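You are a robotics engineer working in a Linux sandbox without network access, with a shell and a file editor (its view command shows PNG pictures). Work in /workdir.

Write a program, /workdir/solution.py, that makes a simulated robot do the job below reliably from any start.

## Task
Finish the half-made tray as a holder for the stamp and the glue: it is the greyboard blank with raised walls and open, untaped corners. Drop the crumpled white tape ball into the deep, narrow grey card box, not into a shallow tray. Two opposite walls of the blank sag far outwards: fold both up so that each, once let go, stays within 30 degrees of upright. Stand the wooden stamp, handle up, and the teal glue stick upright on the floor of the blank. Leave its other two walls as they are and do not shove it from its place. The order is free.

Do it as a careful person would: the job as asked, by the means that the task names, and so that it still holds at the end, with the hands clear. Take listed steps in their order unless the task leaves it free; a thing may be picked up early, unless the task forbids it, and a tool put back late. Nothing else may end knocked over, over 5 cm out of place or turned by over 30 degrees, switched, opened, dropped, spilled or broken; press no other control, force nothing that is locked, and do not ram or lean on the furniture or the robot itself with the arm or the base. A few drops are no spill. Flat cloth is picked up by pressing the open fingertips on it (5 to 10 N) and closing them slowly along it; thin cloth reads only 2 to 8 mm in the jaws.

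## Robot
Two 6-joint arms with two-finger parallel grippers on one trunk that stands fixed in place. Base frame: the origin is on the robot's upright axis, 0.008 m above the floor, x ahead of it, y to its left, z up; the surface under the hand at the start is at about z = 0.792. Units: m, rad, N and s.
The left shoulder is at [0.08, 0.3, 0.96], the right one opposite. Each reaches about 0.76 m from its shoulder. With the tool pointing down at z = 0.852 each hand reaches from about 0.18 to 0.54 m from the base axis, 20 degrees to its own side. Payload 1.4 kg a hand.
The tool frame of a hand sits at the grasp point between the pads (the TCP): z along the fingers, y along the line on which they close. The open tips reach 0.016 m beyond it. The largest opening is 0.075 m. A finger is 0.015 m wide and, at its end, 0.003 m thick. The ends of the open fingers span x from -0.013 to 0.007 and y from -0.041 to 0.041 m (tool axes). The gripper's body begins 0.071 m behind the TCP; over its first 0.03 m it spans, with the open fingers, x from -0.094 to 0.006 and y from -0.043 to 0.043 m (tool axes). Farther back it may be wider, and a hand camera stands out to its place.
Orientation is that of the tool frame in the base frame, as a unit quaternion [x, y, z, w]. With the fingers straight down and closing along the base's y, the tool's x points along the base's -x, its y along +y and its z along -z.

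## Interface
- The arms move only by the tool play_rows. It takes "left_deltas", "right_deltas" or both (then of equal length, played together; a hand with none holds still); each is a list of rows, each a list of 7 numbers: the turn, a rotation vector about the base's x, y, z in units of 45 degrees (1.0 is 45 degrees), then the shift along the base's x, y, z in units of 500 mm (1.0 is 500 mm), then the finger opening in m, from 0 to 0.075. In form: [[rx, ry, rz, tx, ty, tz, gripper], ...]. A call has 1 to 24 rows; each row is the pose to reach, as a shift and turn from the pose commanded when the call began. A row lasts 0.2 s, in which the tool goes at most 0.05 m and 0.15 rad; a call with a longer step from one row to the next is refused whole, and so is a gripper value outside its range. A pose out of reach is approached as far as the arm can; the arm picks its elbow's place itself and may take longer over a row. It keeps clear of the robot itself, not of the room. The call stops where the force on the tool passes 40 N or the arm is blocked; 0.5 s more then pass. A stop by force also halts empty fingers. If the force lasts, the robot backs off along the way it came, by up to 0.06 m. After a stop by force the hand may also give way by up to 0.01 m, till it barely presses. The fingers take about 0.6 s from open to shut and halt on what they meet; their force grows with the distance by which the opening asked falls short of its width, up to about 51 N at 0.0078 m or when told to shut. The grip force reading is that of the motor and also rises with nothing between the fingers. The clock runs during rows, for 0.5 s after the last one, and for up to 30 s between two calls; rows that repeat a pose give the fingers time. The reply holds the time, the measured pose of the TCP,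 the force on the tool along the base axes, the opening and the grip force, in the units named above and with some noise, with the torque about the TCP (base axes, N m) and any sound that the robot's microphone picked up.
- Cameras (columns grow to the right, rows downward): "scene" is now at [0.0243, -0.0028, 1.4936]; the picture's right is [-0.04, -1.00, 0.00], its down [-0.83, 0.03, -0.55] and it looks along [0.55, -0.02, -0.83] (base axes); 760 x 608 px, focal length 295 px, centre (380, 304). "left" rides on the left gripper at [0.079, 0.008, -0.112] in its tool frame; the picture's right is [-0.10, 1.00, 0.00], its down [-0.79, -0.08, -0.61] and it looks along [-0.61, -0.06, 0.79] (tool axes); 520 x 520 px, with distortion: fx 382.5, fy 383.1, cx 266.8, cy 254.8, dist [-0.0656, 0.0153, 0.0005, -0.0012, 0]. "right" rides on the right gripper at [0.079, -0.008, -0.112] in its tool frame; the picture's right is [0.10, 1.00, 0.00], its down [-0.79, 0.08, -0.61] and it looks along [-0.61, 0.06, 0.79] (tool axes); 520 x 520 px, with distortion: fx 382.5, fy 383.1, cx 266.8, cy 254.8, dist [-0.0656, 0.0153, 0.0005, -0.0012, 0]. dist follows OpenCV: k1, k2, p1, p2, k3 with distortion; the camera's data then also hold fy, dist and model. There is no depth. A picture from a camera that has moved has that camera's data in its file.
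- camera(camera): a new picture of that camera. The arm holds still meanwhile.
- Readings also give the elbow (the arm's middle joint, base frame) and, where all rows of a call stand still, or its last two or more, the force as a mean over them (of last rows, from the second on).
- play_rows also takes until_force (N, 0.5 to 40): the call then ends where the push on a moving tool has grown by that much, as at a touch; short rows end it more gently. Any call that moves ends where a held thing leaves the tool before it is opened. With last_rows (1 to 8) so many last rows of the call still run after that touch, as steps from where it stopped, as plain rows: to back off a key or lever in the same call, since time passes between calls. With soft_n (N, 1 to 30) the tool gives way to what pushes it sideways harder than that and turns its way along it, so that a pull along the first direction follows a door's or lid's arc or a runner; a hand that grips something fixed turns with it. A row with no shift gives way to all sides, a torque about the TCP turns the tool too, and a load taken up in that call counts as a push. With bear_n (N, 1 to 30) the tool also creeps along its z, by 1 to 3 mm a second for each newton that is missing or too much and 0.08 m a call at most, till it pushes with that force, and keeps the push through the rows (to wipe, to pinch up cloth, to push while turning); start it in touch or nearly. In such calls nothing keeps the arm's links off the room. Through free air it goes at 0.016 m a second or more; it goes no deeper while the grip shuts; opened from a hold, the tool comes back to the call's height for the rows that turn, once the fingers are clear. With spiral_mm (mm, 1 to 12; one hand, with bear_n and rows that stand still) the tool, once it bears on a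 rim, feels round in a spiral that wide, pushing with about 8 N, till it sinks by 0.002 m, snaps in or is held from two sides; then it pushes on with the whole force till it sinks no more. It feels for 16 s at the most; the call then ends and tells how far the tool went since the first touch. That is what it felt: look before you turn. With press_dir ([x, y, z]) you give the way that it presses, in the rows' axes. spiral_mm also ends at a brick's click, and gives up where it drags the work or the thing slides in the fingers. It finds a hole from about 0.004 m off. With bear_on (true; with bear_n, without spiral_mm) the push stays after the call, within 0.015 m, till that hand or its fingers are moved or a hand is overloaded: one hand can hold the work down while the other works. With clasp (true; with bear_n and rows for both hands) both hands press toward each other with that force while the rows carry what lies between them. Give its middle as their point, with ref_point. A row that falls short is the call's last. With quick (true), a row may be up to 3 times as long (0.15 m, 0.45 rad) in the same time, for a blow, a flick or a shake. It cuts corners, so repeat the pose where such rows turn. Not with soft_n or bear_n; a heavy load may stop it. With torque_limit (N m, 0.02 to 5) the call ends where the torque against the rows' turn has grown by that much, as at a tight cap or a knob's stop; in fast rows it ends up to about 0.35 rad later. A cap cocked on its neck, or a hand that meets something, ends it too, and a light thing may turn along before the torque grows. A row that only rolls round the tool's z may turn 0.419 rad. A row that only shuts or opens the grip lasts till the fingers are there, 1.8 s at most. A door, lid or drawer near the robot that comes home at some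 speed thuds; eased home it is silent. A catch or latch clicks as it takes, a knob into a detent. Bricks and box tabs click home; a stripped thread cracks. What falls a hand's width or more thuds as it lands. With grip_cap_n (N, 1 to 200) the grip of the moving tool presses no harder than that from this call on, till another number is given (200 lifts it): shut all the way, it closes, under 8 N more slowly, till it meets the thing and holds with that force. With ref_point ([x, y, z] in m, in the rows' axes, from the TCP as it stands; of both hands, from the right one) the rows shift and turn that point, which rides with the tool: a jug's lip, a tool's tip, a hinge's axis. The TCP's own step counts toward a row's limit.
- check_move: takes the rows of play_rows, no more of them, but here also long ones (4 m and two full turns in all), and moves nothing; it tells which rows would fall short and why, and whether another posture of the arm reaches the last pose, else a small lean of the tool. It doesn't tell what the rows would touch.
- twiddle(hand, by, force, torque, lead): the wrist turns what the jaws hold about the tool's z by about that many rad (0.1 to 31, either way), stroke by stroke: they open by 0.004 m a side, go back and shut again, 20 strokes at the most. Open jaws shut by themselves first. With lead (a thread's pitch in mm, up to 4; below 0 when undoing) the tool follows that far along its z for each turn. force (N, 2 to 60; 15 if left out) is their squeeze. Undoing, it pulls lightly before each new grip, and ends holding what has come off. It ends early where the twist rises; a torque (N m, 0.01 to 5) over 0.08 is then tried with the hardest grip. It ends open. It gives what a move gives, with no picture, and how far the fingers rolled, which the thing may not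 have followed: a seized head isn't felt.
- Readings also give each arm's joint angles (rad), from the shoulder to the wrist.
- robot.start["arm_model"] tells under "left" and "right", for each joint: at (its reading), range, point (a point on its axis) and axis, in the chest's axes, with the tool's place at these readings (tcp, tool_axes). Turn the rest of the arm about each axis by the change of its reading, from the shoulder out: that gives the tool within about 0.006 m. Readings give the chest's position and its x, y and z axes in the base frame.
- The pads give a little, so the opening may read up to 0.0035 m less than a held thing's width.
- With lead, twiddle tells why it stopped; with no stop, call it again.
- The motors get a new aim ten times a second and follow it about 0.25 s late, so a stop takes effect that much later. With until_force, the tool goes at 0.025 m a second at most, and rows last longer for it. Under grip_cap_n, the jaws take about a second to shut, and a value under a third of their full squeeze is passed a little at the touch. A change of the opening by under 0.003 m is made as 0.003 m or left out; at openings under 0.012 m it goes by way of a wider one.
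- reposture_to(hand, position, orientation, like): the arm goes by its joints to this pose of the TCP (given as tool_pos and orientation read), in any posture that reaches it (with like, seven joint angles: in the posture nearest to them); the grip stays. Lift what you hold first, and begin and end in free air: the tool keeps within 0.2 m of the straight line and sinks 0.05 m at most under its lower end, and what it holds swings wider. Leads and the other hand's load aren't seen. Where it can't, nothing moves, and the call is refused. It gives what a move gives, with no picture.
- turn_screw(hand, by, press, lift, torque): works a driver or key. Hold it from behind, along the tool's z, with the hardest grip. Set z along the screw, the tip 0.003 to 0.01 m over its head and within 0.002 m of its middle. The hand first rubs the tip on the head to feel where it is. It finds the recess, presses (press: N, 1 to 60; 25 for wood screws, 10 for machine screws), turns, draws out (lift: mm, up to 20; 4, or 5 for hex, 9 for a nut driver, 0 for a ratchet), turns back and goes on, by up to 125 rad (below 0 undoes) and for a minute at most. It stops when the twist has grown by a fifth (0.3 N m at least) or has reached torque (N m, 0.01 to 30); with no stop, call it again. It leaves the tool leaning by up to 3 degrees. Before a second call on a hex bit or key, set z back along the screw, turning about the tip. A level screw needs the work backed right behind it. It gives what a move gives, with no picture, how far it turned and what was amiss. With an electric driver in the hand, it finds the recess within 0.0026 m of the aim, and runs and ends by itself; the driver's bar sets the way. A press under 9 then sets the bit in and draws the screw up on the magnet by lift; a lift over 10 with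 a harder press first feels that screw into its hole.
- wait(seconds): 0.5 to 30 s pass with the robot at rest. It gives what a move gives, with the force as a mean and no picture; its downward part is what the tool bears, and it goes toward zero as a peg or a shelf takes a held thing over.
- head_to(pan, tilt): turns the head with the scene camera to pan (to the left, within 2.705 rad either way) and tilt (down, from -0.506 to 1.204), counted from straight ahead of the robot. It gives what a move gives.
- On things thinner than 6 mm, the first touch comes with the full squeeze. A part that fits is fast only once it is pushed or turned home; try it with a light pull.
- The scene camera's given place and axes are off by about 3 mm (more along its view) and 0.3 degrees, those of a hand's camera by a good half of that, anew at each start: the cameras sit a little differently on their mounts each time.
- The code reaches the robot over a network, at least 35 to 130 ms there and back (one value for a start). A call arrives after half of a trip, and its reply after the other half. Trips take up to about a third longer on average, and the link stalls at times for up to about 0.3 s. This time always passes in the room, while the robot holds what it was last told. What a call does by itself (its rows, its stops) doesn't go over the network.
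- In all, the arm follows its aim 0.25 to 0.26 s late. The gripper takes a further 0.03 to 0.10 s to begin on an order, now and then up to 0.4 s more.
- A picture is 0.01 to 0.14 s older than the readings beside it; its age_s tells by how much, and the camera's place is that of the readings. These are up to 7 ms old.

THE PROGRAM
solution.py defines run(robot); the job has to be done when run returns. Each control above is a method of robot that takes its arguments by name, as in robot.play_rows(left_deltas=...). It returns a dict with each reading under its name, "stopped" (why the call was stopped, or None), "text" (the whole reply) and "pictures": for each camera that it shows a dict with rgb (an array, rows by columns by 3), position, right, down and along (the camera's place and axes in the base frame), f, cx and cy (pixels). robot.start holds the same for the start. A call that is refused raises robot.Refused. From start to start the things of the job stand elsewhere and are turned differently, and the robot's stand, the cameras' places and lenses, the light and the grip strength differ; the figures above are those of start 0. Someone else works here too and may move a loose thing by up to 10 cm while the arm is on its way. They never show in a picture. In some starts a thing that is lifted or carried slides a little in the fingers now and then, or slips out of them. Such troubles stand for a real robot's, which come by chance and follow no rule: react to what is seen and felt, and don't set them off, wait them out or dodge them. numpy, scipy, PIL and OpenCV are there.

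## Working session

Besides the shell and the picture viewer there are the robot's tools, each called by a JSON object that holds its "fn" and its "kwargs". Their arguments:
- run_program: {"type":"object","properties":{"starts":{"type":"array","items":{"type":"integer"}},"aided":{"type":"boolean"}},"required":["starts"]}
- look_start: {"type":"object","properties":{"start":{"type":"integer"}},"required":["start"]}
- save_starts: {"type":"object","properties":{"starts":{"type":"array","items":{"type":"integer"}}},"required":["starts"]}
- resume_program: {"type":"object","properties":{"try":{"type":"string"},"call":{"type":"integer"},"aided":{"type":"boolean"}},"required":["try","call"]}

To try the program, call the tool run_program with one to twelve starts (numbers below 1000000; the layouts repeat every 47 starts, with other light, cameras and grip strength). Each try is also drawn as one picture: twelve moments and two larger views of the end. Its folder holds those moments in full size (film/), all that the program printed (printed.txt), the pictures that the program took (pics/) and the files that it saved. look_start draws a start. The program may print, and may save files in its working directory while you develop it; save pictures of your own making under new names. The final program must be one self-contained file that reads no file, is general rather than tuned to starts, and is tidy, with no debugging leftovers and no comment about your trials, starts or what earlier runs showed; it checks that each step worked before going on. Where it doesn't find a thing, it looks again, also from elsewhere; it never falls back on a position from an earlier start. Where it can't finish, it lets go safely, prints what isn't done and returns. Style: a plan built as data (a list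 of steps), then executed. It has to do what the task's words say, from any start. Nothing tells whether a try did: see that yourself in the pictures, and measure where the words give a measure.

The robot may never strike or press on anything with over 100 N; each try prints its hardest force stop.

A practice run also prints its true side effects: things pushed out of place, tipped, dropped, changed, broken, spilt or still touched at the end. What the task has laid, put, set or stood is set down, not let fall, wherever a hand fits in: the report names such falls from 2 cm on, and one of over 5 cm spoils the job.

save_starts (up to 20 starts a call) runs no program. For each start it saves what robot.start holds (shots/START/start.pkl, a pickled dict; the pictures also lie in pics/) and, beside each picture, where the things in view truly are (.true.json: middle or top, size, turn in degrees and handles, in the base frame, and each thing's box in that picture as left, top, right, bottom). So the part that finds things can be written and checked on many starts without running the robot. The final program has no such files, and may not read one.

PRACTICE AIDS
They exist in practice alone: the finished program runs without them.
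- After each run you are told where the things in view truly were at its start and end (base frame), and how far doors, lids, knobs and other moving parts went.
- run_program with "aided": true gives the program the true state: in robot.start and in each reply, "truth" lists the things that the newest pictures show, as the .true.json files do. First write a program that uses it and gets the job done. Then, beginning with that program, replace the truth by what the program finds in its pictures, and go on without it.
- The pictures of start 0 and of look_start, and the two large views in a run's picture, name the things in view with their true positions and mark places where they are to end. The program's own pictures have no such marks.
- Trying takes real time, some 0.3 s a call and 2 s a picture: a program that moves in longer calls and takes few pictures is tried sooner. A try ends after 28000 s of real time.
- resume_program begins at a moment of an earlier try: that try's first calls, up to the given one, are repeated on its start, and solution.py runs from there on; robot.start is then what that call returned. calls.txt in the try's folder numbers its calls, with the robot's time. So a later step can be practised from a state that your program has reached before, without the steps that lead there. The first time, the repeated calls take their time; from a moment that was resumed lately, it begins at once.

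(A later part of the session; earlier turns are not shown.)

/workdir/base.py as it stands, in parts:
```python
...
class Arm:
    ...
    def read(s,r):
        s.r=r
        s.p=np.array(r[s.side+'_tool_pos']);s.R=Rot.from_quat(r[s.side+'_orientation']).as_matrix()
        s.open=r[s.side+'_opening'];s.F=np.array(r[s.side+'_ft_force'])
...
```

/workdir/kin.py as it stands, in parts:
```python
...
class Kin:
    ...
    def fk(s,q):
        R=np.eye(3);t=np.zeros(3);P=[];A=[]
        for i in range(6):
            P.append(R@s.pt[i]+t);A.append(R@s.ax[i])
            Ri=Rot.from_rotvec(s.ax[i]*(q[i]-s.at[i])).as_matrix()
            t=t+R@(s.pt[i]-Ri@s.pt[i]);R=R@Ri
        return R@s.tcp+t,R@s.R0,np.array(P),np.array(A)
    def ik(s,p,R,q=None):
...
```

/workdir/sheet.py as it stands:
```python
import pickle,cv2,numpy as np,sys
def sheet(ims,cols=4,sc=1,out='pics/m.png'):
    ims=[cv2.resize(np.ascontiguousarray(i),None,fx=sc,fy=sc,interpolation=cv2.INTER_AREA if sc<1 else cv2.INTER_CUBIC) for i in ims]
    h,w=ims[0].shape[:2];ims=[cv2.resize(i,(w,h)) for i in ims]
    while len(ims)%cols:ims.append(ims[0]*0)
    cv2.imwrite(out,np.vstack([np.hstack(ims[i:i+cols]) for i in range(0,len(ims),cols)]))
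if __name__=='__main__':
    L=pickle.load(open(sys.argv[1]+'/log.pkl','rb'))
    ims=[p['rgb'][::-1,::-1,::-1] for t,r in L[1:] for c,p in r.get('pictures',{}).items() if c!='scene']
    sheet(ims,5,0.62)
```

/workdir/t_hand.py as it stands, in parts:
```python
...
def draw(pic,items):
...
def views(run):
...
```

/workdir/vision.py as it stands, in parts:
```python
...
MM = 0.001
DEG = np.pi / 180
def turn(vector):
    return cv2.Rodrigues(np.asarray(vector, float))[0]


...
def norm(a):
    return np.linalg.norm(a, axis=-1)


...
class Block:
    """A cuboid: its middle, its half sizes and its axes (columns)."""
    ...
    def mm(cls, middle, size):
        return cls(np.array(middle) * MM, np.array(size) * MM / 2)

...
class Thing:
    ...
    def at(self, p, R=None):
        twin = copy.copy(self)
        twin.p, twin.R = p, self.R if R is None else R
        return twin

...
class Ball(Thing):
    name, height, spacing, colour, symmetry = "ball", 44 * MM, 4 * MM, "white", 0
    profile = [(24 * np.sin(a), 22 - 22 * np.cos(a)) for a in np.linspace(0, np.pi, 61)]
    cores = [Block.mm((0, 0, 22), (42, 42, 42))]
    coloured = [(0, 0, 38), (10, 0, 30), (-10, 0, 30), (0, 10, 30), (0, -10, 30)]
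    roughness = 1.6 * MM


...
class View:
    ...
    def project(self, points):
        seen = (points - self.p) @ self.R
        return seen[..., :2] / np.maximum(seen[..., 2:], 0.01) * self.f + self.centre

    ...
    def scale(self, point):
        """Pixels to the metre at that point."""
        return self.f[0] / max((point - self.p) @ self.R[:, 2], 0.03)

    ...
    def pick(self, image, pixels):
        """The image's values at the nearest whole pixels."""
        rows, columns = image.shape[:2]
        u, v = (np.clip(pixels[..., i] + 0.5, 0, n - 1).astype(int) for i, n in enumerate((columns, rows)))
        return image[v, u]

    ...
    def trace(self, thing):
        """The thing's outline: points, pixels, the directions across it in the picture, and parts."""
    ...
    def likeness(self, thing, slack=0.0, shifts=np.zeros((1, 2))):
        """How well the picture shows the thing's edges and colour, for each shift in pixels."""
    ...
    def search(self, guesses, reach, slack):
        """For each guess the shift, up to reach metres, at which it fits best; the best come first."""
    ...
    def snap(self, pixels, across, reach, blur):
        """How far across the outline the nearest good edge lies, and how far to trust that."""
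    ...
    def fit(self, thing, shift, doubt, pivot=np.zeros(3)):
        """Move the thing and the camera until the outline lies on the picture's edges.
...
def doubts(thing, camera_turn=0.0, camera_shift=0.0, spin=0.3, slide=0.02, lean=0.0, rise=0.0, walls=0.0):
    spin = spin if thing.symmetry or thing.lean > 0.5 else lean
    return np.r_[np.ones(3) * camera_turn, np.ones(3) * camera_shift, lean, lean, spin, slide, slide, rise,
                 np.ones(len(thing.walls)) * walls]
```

View /workdir/pics/m.png

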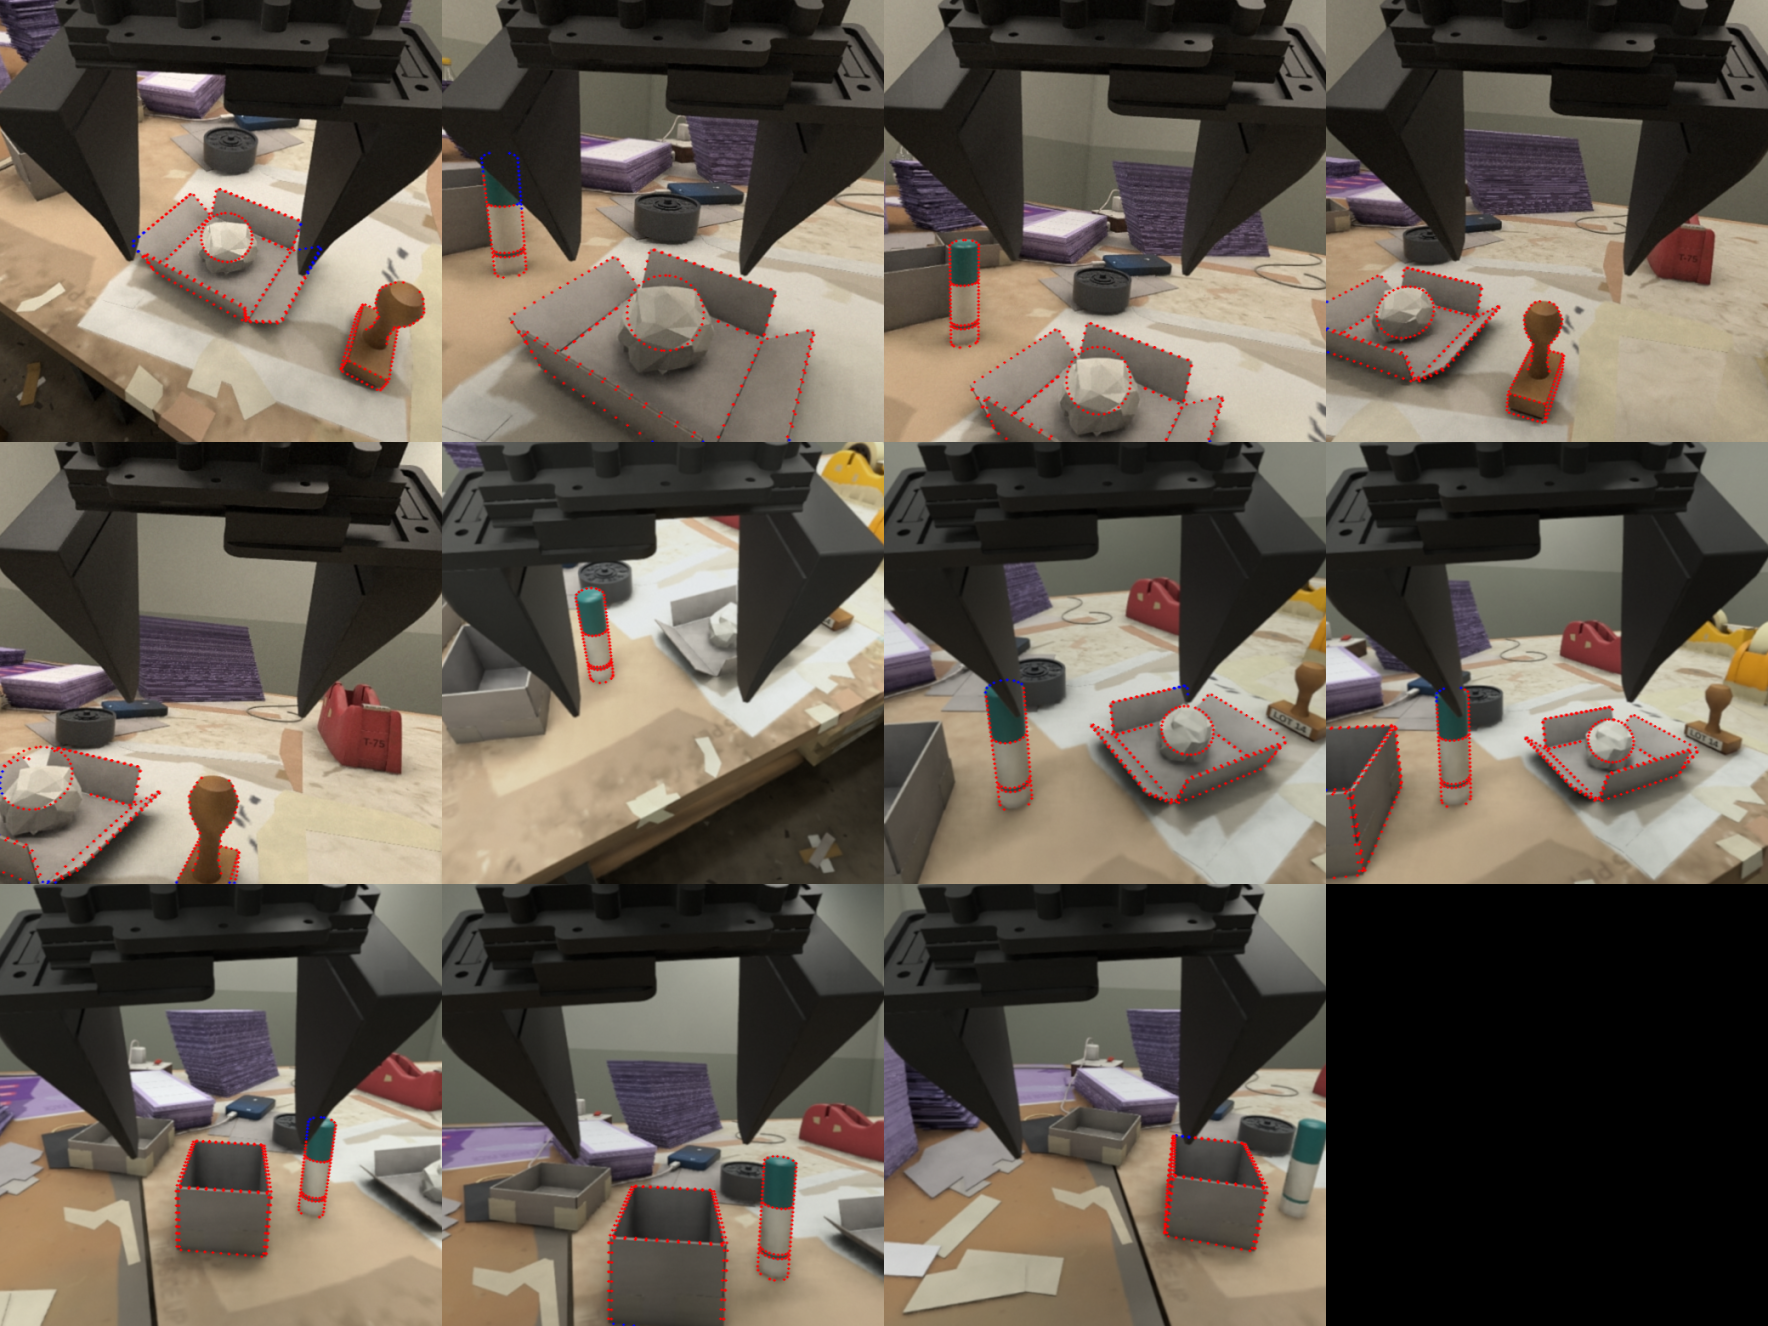

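```bash
cd /workdir && cat > t_off.py <<'EOF'
from t_hand import *
from kin import Kin
from scipy.optimize import least_squares
for run in sys.argv[1:]:
    st=pickle.load(open(run+'/log.pkl','rb'))[0][1]
    M={'left':[],'right':[]}
    for c,pic,v,p,R,q,T in views(run):
        for n,th in T.items():
            if n=='ball' or norm(th.p-v.p)>0.4 or v.pick(v.free,v.trace(th)[1]).mean()<0.7:continue
            cand=v.search([th],0.04,3*MM)
            if not cand:continue
            like,th2,v2=v.fit(*cand[0],doubts(th,3*DEG,0.012,spin=0,slide=0,walls=0.0),p)
            if like<0.5:continue
            P,U,A,_=v2.trace(th2);g,tr=v2.snap(U,A,2,0.8);k=tr>0.4
            M[c].append((n,v,p,R,q[[0,1,3,4,5,6]],P[k],(U+A*g[:,None])[k],A[k]))
    for c,ms in M.items():
        if not ms:continue
        K=Kin(st['arm_model'][c],np.array(st['chest position']))
        Q=[K.ik(m[2],m[3],m[4])[0] for m in ms]
        def res(x,split=False):
            o=[]
            for (n,v,p,R,_,P,U,A),q in zip(ms,Q):
                pt,Rt=K.fk(q+x[:6]*DEG)[:2];w=copy.copy(v)
                w.p=pt+Rt@(R.T@(v.p-p)+x[6:9]*MM);w.R=Rt@turn(x[9:12]*DEG)@R.T@v.R
                o.append(((w.project(P)-U)*A).sum(1))
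            return o if split else np.r_[np.concatenate(o)*.3,x[:6]/3,x[6:9]/1.5,x[9:12]/.17]
        r=least_squares(res,np.zeros(12),loss='soft_l1')
        print(run,c,'dq',r.x[:6].round(2),'mount',r.x[6:9],r.x[9:],' rms px',' '.join(f'{m[0][:2]}{np.sqrt(np.mean(e**2)):.1f}' for m,e in zip(ms,res(r.x,True))))
EOF
OMP_NUM_THREADS=1 python3 t_off.py runs/006_start0 runs/007_start{1,2,3,5,6}
```

```text
runs/006_start0 right dq [-0.3  0.2 -0.1 -0.2  0.8  0.3] mount [ 0.8  3.  -1.3] [ 0.  -0.1 -0. ]  rms px bl1.4 bl0.9 bl1.0 bl1.4 bl1.2 bo1.5 st2.9 bl1.4
runs/007_start1 left dq [-0.6  0.5 -1.9 -1.  -2.  -4.1] mount [10.3 -2.1 -3.7] [-0.1 -0.   0. ]  rms px gl1.6 bl1.5 gl1.1 bl2.4 gl1.7 bo1.7 gl1.1 bo2.6 gl2.0 bo1.6 gl1.2
runs/007_start1 right dq [ 0.4  0.8 -0.9 -0.1  1.7 -0.2] mount [ 2.2  3.7 -7.2] [ 0.  -0.1 -0. ]  rms px bl1.1 st1.1 bl0.7 gl1.5 bl1.6 st1.8
runs/007_start2 left dq [ 0.8 -0.3 -0.3 -1.1  1.3  1.9] mount [ 5.8  1.7 -1.8] [ 0.  -0.1 -0. ]  rms px bl1.5 st0.8 bl1.5 st1.0 bo1.3 gl1.4 gl1.5 bo1.0 gl1.2
runs/007_start2 right dq [ 0.7  2.7 -3.8  1.6  0.   1.4] mount [  0.5 -11.1 -10.5] [ 0.  -0.1  0. ]  rms px bl1.4 bl1.7 bl2.9 st1.5 st1.0 st2.9
runs/007_start3 left dq [-1.2  1.6 -1.9  1.6 -1.4 -2.3] mount [ -1.1 -15.   -1.3] [-0.  -4.3  0. ]  rms px gl7.7 bl4.1 bo2.7 bo2.0 gl2.5 bo2.3 gl1.5 bl3.6 bo1.7
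runs/007_start3 right dq [ 0.2  1.9 -3.5  1.3 -0.2  5.4] mount [ 7.3 -6.  -6.4] [-0.  -0.1  0. ]  rms px bl1.1 gl2.0 bl0.9 bo1.1 bo1.3 st2.0
runs/007_start5 left dq [-0.9  0.4  0.1  0.6  0.5 -0.1] mount [ -3.7 -10.7  -7.4] [-0.  -0.1  0. ]  rms px bl2.2 gl2.2 bl2.4 st1.0 bl1.4 gl2.4 bo2.4 gl1.7
runs/007_start5 right dq [-0.3  2.  -5.4  0.9 -2.4 -2.3] mount [18.8 -0.5 -3. ] [-0.  -0.1  0. ]  rms px bl1.6 st1.0 bl1.2 gl1.4 st2.9
runs/007_start6 left dq [-2.2  0.5 -0.6  1.8 -1.1 -5.8] mount [ -5.8 -19.    2.9] [-0.   0.1  0.1]  rms px bl1.3 bl1.6 st1.3 bl1.5 st1.3 bo1.1 gl1.2 gl1.6 bo1.5
runs/007_start6 right dq [-0.7  2.6 -2.4  3.6  2.1  0.1] mount [-13.4   8.7 -13.8] [ 0.  -0.1 -0. ]  rms px bl2.3 st3.1 bl2.0 bl1.5 st1.9 st3.3
```

```bash
cd /workdir && cat > t_off2.py <<'EOF'
from t_hand import *
from kin import Kin
from scipy.optimize import least_squares
for run in sys.argv[1:]:
    st=pickle.load(open(run+'/log.pkl','rb'))[0][1];print(run)
    for c,pic,v,p,R,q,T in views(run):
        ms=[]
        for n,th in T.items():
            if n=='ball' or norm(th.p-v.p)>0.5 or v.pick(v.free,v.trace(th)[1]).mean()<0.6:continue
            cand=v.search([th],0.05,3*MM)
            if not cand:continue
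            like,th2,v2=v.fit(*cand[0],doubts(th,3*DEG,0.012,spin=0,slide=0,walls=0.0),p)
            if like<0.5:continue
            P,U,A,_=v2.trace(th2);g,tr=v2.snap(U,A,2,0.8);k=tr>0.4
            ms.append((n,P[k],(U+A*g[:,None])[k],A[k]))
        if not any(m[0] in('blank','box') for m in ms):continue
        K=Kin(st['arm_model'][c],np.array(st['chest position']))
        def res(x):
            w=copy.copy(v);w.R=turn(x[:3]*DEG)@v.R;w.p=p+x[3:]*MM+turn(x[:3]*DEG)@(v.p-p)
            return np.concatenate([((w.project(P)-U)*A).sum(1) for n,P,U,A in ms])
        r=least_squares(res,np.zeros(6),loss='soft_l1');x=r.x
        q0=K.ik(p,R,q[[0,1,3,4,5,6]])[0];q1=K.ik(p+x[3:]*MM,turn(x[:3]*DEG)@R,q0)[0]
        print(f'{c:5s} rot',R.T@x[:3],'shift',x[3:],'dq',(q1-q0)/DEG,'q',q0,f'rms {np.sqrt(np.mean(r.fun**2)):.1f}',''.join(m[0][:2] for m in ms))
EOF
OMP_NUM_THREADS=1 python3 t_off2.py runs/006_start0 runs/007_start{2,3,5,6}
```

```text
runs/006_start0
right rot [1.5 0.6 1.4] shift [0.6 1.1 3.2] dq [ 0.5  1.1 -2.6  2.   1.5  1.9] q [ 0.5  0.8  1.   1.4  1.6 -0. ] rms 0.8 bl
right rot [1.2 0.4 1.2] shift [-0.2 -0.4  2.1] dq [ 0.3  0.5 -1.4  1.3  1.3  1.5] q [ 0.5  0.8  1.   1.2  1.6 -0. ] rms 0.6 bl
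right rot [1.3 0.4 1. ] shift [ 1.2 -1.   0.8] dq [ 0.2  0.8 -1.7  1.3  1.3  1.1] q [ 0.5  0.9  0.9  1.   1.6 -0. ] rms 0.7 bl
right rot [1.5 0.4 0.9] shift [ 0.6 -1.9 -0.6] dq [ 0.2  0.3 -0.5  0.6  1.5  1. ] q [ 0.5  0.8  1.2  0.6  1.6 -0. ] rms 0.7 bl
right rot [ 1.6 -0.2  0.1] shift [-0.1 -1.3  0.8] dq [ 0.5 -0.3  0.3 -0.2  1.9  0.4] q [ 0.5  0.5  1.7  0.1  1.6 -0. ] rms 1.2 blbost
right rot [1.6 0.6 0.8] shift [-1.2  1.4  3.1] dq [ 0.9  0.3 -1.2  1.5  2.   1.6] q [ 0.5  0.3  1.7  0.6  1.6 -0. ] rms 0.8 bl
runs/007_start2
right rot [1.  0.7 1.3] shift [-0.3 -1.8  9.8] dq [  0.    5.1 -12.8   0.5   1.    1.3] q [0.5 1.  0.5 1.5 1.6 0. ] rms 0.8 bl
right rot [1.1 0.1 1.2] shift [ 0.3 -2.3  2.5] dq [-0.  -0.1 -0.5  0.7  1.1  1.2] q [0.5 0.9 0.8 0.9 1.5 0. ] rms 0.9 bl
right rot [ 1.3 -0.9  0.5] shift [-2.   0.9  1.9] dq [ 0.6 -1.1  1.6 -1.3  1.7  1.1] q [0.5 0.5 1.3 0.6 1.5 0. ] rms 1.3 blbost
left  rot [-1.3 -1.1 -1.9] shift [-2.  -5.2  6. ] dq [ 0.9 -1.5  1.5 -1.   1.5  2.8] q [0.4 1.  0.4 1.5 1.6 0. ] rms 0.7 bl
left  rot [-0.6 -1.9 -1.6] shift [-2.4 -2.8  4.1] dq [ 0.5 -4.3  7.8 -5.3  0.9  2. ] q [0.4 1.  0.6 1.1 1.6 0. ] rms 0.6 blst
left  rot [-0.8 -1.8 -1.8] shift [-3.7 -2.3  5.1] dq [ 0.6 -2.1  3.  -2.6  1.2  2.3] q [0.4 0.5 1.4 0.6 1.6 0. ] rms 0.7 blst
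left  rot [-0.4 -2.7 -1.1] shift [-0.6 -1.3  2. ] dq [ 0.3 -2.3  3.6 -4.   0.6  1.3] q [-0.1  0.3  1.7  0.6  1.6  0. ] rms 1.1 bogl
left  rot [-0.6 -2.6 -0.8] shift [-2.5 -1.7  3.2] dq [ 0.5 -2.7  4.  -3.9  0.9  1.1] q [ 0.1  0.4  1.6  0.6  1.6 -0. ] rms 1.0 bogl
runs/007_start3
right rot [-0.6 -1.1  5.6] shift [-1.9 -0.4  2.2] dq [-0.7 -2.1  3.1 -2.1 -0.7  4.9] q [0.4 0.7 1.  1.3 1.6 0. ] rms 1.0 blgl
right rot [-0.3 -0.9  5.2] shift [-2.9 -0.2  2.9] dq [-0.5 -1.9  2.9 -2.  -0.5  4.8] q [ 0.4  0.8  1.1  0.7  1.6 -0. ] rms 0.8 blbo
right rot [-0.1 -1.3  5.3] shift [-4.5 -0.6  2.4] dq [-0.4 -2.   3.1 -2.4 -0.4  5. ] q [ 0.4  0.4  1.5  0.5  1.6 -0. ] rms 0.8 blbo
left  rot [ 0.5 -3.1  1. ] shift [ 5.5 -6.3 -0.2] dq [ 0.3 -3.4  7.5 -7.2 -0.2 -0.6] q [0.5 1.  0.5 1.1 1.5 0.1] rms 1.3 blbost
left  rot [-0.  -3.3  1. ] shift [-4.1 -7.8  9.8] dq [ 1.3 -3.   3.9 -4.3  1.   0.2] q [0.5 0.6 1.3 0.6 1.5 0.1] rms 0.9 bost
left  rot [ 0.  -4.1  1.4] shift [-3.9 -8.6  8.5] dq [ 1.8 -3.5  3.4 -4.1  1.1  0.4] q [0.4 0.1 1.9 0.6 1.5 0. ] rms 0.8 blbogl
left  rot [ 0.  -4.   1.5] shift [-4.4 -6.7 10.9] dq [ 1.5 -3.4  3.4 -4.1  1.2 -0.1] q [0.4 0.1 2.  0.3 1.5 0. ] rms 0.9 blbogl
left  rot [ 1.2 -2.7  1.3] shift [ 0.  -4.1 11.1] dq [ 0.2 -2.3  2.  -2.4 -1.  -0.9] q [0.3 0.5 1.4 0.7 1.5 0. ] rms 1.4 blbo
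runs/007_start5
right rot [-1.4 -3.  -1.5] shift [-3.9  2.5  1.8] dq [ 0.1 -5.4  9.1 -6.7 -1.4 -1.3] q [0.5 0.8 0.8 1.3 1.6 0. ] rms 1.0 blstgl
right rot [-1.8 -2.4 -1.7] shift [-3.2  0.5  5.7] dq [-0.2 -3.7  6.1 -4.8 -2.  -1.8] q [ 0.5  0.9  1.   0.8  1.6 -0. ] rms 0.5 bl
right rot [-1.6 -2.8 -1.7] shift [-4.6  1.4  6.8] dq [-0.  -3.1  4.4 -4.1 -1.6 -1.7] q [0.5 0.5 1.4 0.5 1.6 0. ] rms 1.0 blbogl
left  rot [-0.6 -0.3  0.2] shift [ 0.3  3.2 -0.9] dq [-0.1 -1.6  3.1 -1.9  0.5 -0.3] q [0.5 0.9 0.6 1.4 1.6 0. ] rms 1.1 blstgl
left  rot [ 0.5  0.3 -0.1] shift [ 0.7  5.4 -1.2] dq [-0.7 -0.5  1.  -0.2 -0.9 -0.6] q [ 0.5  0.9  0.7  1.   1.6 -0. ] rms 0.7 blst
left  rot [ 0.5  0.3 -0.1] shift [-0.8  7.  -1.5] dq [-0.9 -0.8  1.4 -0.3 -1.1 -0.6] q [0.5 0.5 1.4 0.5 1.6 0. ] rms 0.7 blst
left  rot [ 0.  -0.2  0.2] shift [-2.2  1.1 -2.3] dq [-0.  -0.7  1.6 -1.2 -0.  -0.2] q [ 0.3  0.5  1.4  0.6  1.6 -0. ] rms 1.3 blstgl
left  rot [ 0.1  0.6 -0.6] shift [-1.9 -0.2  0.1] dq [-0.   0.1 -0.3  0.8 -0.1  0.6] q [ 0.1  0.4  1.5  0.6  1.6 -0. ] rms 0.8 bogl
runs/007_start6
right rot [ 3.2  1.4 -0.7] shift [ 3.1 -5.3 -5. ] dq [  0.4   5.9 -10.5   3.    3.2  -0.3] q [0.5 1.  0.4 1.5 1.6 0. ] rms 1.2 blst
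right rot [2.6 2.3 0.1] shift [ 2.1 -4.7 -2.4] dq [ 0.2  4.3 -8.3  6.3  2.6  0.3] q [0.5 1.  0.8 0.9 1.6 0. ] rms 0.7 bl
right rot [ 2.5  1.9 -0.1] shift [ 2.2 -3.8 -3.8] dq [ 0.3  1.9 -3.   3.1  2.7  0.2] q [0.5 0.6 1.3 0.6 1.5 0. ] rms 0.8 blbo
right rot [ 3.   2.2 -0.5] shift [0.7 0.1 2.9] dq [ 1.3  1.8 -3.9  4.4  3.7  0.6] q [0.2 0.3 1.7 0.6 1.5 0. ] rms 1.0 blst
left  rot [-0.4  2.1  4.8] shift [-3.2  2.   0.3] dq [ 0.5  4.9 -9.8  3.   0.5 -4.3] q [0.4 1.  0.4 1.5 1.6 0. ] rms 0.7 bl
left  rot [0.2 1.3 4. ] shift [ 1.5  5.2 -5.4] dq [-0.3  2.2 -3.4  2.4 -0.4 -4.3] q [0.4 1.  0.6 1.1 1.6 0. ] rms 0.9 blst
left  rot [-0.5  2.1  3.6] shift [-0.5  1.1 -1.7] dq [ 0.4  1.7 -3.1  3.6  0.8 -3.3] q [0.4 0.5 1.4 0.6 1.5 0. ] rms 0.9 blst
left  rot [-0.1  1.3  4.1] shift [ 2.1 -2.  -5.5] dq [ 0.9  1.6 -1.2  0.9  0.6 -3.4] q [-0.1  0.3  1.7  0.6  1.5 -0. ] rms 0.8 bogl
left  rot [-1.1  1.4  3.7] shift [-0.2 -1.3 -2.7] dq [ 0.9  1.3 -2.   2.1  1.6 -2.9] q [0.1 0.5 1.3 0.7 1.5 0. ] rms 0.7 bo
```

```bash
cd /workdir && cat > t_ball.py <<'EOF'
from t_hand import *
ims=[]
for run in sys.argv[1:]:
    for c,pic,v,p,R,q,T in views(run):
        th=T['blank']
        if norm(th.p-v.p)>0.34 or v.pick(v.free,v.trace(th)[1]).mean()<0.8:continue
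        like,th2,v2=v.fit(*v.search([th],0.04,3*MM)[0],doubts(th,3*DEG,0.012,spin=0,slide=0),p)
        b=T['ball'];g=b.at(b.p+[0.007,-0.005,0])
        l,b2,_=v2.fit(*v2.search([g],0.03,3*MM)[0],doubts(b))
        print(c,f'{v2.likeness(b)[0]:.2f} {l:.2f}',(b2.p-b.p)/MM,end=' | ')
        im=draw(pic,[(b,v2,(0,0,255)),(b2,v2,(0,255,0))]);u=v2.project(b.middle);s=v2.scale(b.middle)*.045
        ims.append(cv2.resize(cv2.getRectSubPix(im,(int(2*s),)*2,tuple(u)),(220,220),interpolation=cv2.INTER_CUBIC)[::-1,::-1])
sheet(ims[:21],7)
EOF
OMP_NUM_THREADS=1 python3 t_ball.py runs/006_start0 runs/007_start{1,2,3,5,6}; python3 -c "
import json
for s in (0,1,2,3,7):
    print([ (t['centre'],t['size'],t['yaw'],t['tilt'],t['foot_top_z']) for t in json.load(open(f'shots/{s}/pics/000_scene.true.json'))['things'] if t['name'] in('crumpled tape ball','greyboard blank')])"
```

```text
right 0.28 0.46 [6.8 5.5 0. ] | right 0.22 0.41 [6.4 5.3 0. ] | right 0.07 0.26 [-12.   -5.4   0. ] | right 0.19 0.24 [16.9 11.8  0. ] | right 0.22 0.27 [-0.1 -3.5  0. ] | right 0.30 0.42 [6.6 4.5 0. ] | right 0.15 0.29 [8.7 4.6 0. ] | left 0.28 0.33 [-0.8 -1.9  0. ] | right 0.23 0.38 [11.9 15.2  0. ] | right 0.23 0.27 [-0.3 -3.7  0. ] | left 0.37 0.37 [6.2 0.3 0. ] | right 0.32 0.45 [7.7 4.7 0. ] | left 0.35 0.38 [-0.4 -0.8  0. ] | left 0.31 0.32 [ 0.7 -1.6  0. ] | right 0.34 0.39 [5.7 5.  0. ] | right 0.19 0.21 [-1.9 -3.4  0. ] | left 0.33 0.36 [ 6.4 -1.4  0. ] | left 0.25 0.28 [-1.6 -1.8  0. ] | right 0.29 0.31 [-2.2 -1.6  0. ] | right 0.23 0.30 [12.  12.4  0. ] | right 0.24 0.28 [-0.9 -3.4  0. ] | left 0.42 0.42 [-1.6  0.2  0. ] | left 0.36 0.38 [-1.8  0.3  0. ] | left 0.24 0.39 [-0.3 -2.2  0. ] | [([0.567, -0.045, 0.815], [0.054, 0.053, 0.044], -86.0, 0, [0.793, 0.838]), ([0.566, -0.045, 0.792], [0.098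, 0.098, 0.002], -88.0, 0, [0.792, 0.793])]
[([0.612, -0.089, 0.833], [0.054, 0.053, 0.044], -94.0, 0, [0.811, 0.855]), ([0.611, -0.089, 0.81], [0.098, 0.098, 0.002], -96.0, 0, [0.809, 0.811])]
[([0.597, 0.044, 0.831], [0.054, 0.053, 0.044], -83.0, 0, [0.809, 0.854]), ([0.596, 0.044, 0.808], [0.098, 0.098, 0.002], -85.0, 0, [0.808, 0.809])]
[([0.59, -0.085, 0.818], [0.054, 0.053, 0.044], -95.0, 0, [0.795, 0.84]), ([0.589, -0.085, 0.795], [0.098, 0.098, 0.002], -97.0, 0, [0.794, 0.795])]
[([0.594, -0.137, 0.831], [0.054, 0.053, 0.044], -95.0, 0, [0.809, 0.853]), ([0.594, -0.137, 0.808], [0.098, 0.098, 0.002], -97.0, 0, [0.807, 0.809])]
```

View /workdir/pics/m.png

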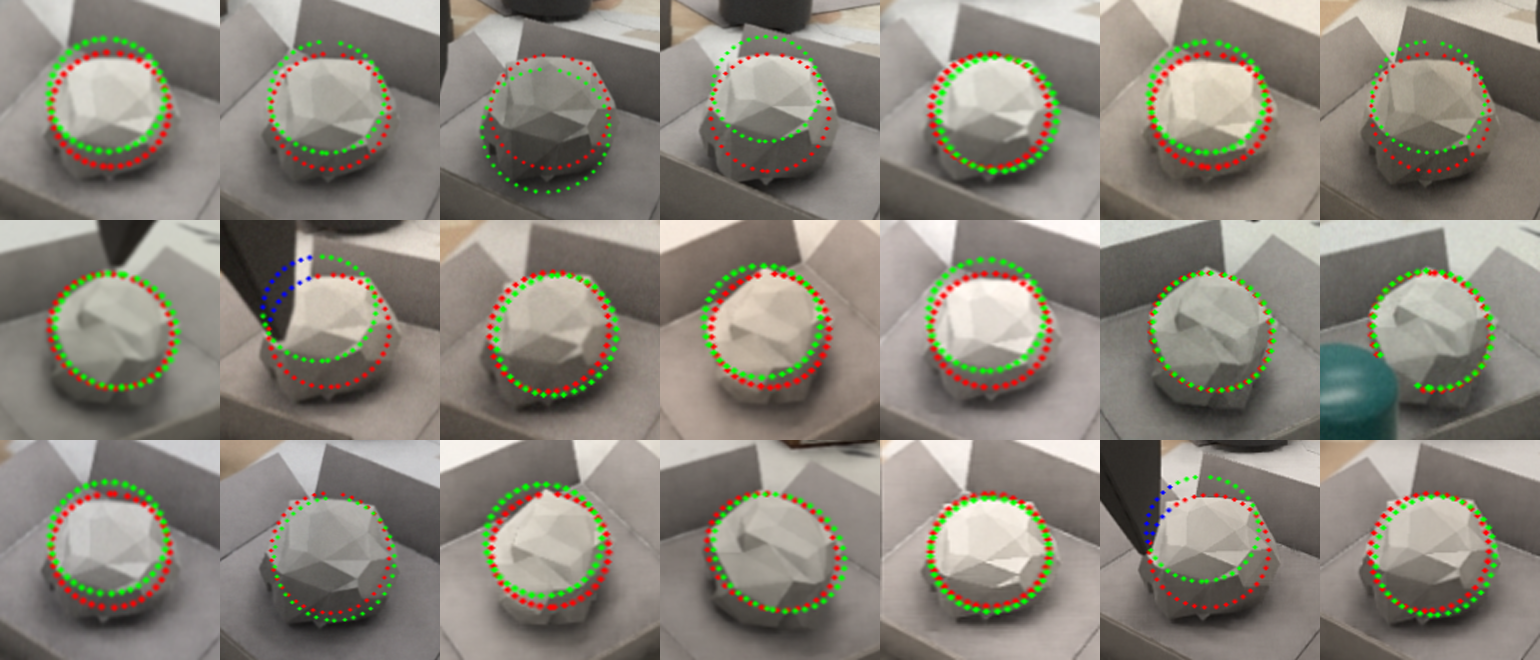

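```bash
cd /workdir && python3 - <<'EOF'
s=open('vision.py').read()
s=s.replace('''    profile = [(24 * np.sin(a), 22 - 22 * np.cos(a)) for a in np.linspace(0, np.pi, 61)]
    cores = [Block.mm((0, 0, 22), (42, 42, 42))]
    coloured = [(0, 0, 38), (10, 0, 30), (-10, 0, 30), (0, 10, 30), (0, -10, 30)]
    roughness = 1.6 * MM
''','''    profile = [(25.5 * np.sin(a), 18.5 - 25.5 * np.cos(a)) for a in np.linspace(0.75, np.pi, 48)]
    cores = [Block.mm((0, 0, 22), (42, 42, 42))]
    coloured = [(0, 0, 38), (10, 0, 30), (-10, 0, 30), (0, 10, 30), (0, -10, 30)]
    roughness = 1.6 * MM

    def outline(self, eye):
        """Only the upper arc: the underside is lost in its own shadow."""
        points, tangents, part = super().outline(eye)
        upper = points[:, 2] >= np.percentile(points[:, 2], 42)
        return points[upper], tangents[upper], part[upper]
''')
open('vision.py','w').write(s)
EOF
OMP_NUM_THREADS=1 python3 t_ball.py runs/006_start0 runs/007_start{1,2,3,5,6}
```

```text
right 0.34 0.34 [ 0.2 -2.7  0. ] | right 0.27 0.31 [-0.3 -3.2  0. ] | right 0.25 0.28 [ 1.  -0.7  0. ] | right 0.41 0.45 [ 1.2 -0.1  0. ] | right 0.37 0.41 [ 1.6 -0.9  0. ] | right 0.36 0.33 [-1.3 -3.4  0. ] | right 0.26 0.27 [-1.7 -2.1  0. ] | left 0.29 0.36 [-2.8  2.3  0. ] | right 0.33 0.51 [ 1.  -2.1  0. ] | right 0.36 0.37 [1.9 0.3 0. ] | left 0.45 0.45 [-0.7 -0.1  0. ] | right 0.29 0.45 [-0.5 -3.8  0. ] | left 0.33 0.38 [-1.8  0.6  0. ] | left 0.44 0.46 [-1.4  0.8  0. ] | right 0.38 0.39 [-0.7 -2.4  0. ] | right 0.24 0.30 [-0.7 -2.   0. ] | left 0.46 0.51 [-2.5  0.3  0. ] | left 0.27 0.36 [-3.8  2.3  0. ] | right 0.35 0.35 [ 0.6 -0.9  0. ] | right 0.32 0.49 [ 0.1 -2.4  0. ] | right 0.34 0.41 [ 0.5 -1.   0. ] | left 0.42 0.44 [-1.3 -0.2  0. ] | left 0.39 0.40 [-2.1  0.5  0. ] | left 0.32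 0.43 [-0.5 -1.3  0. ] | 
```

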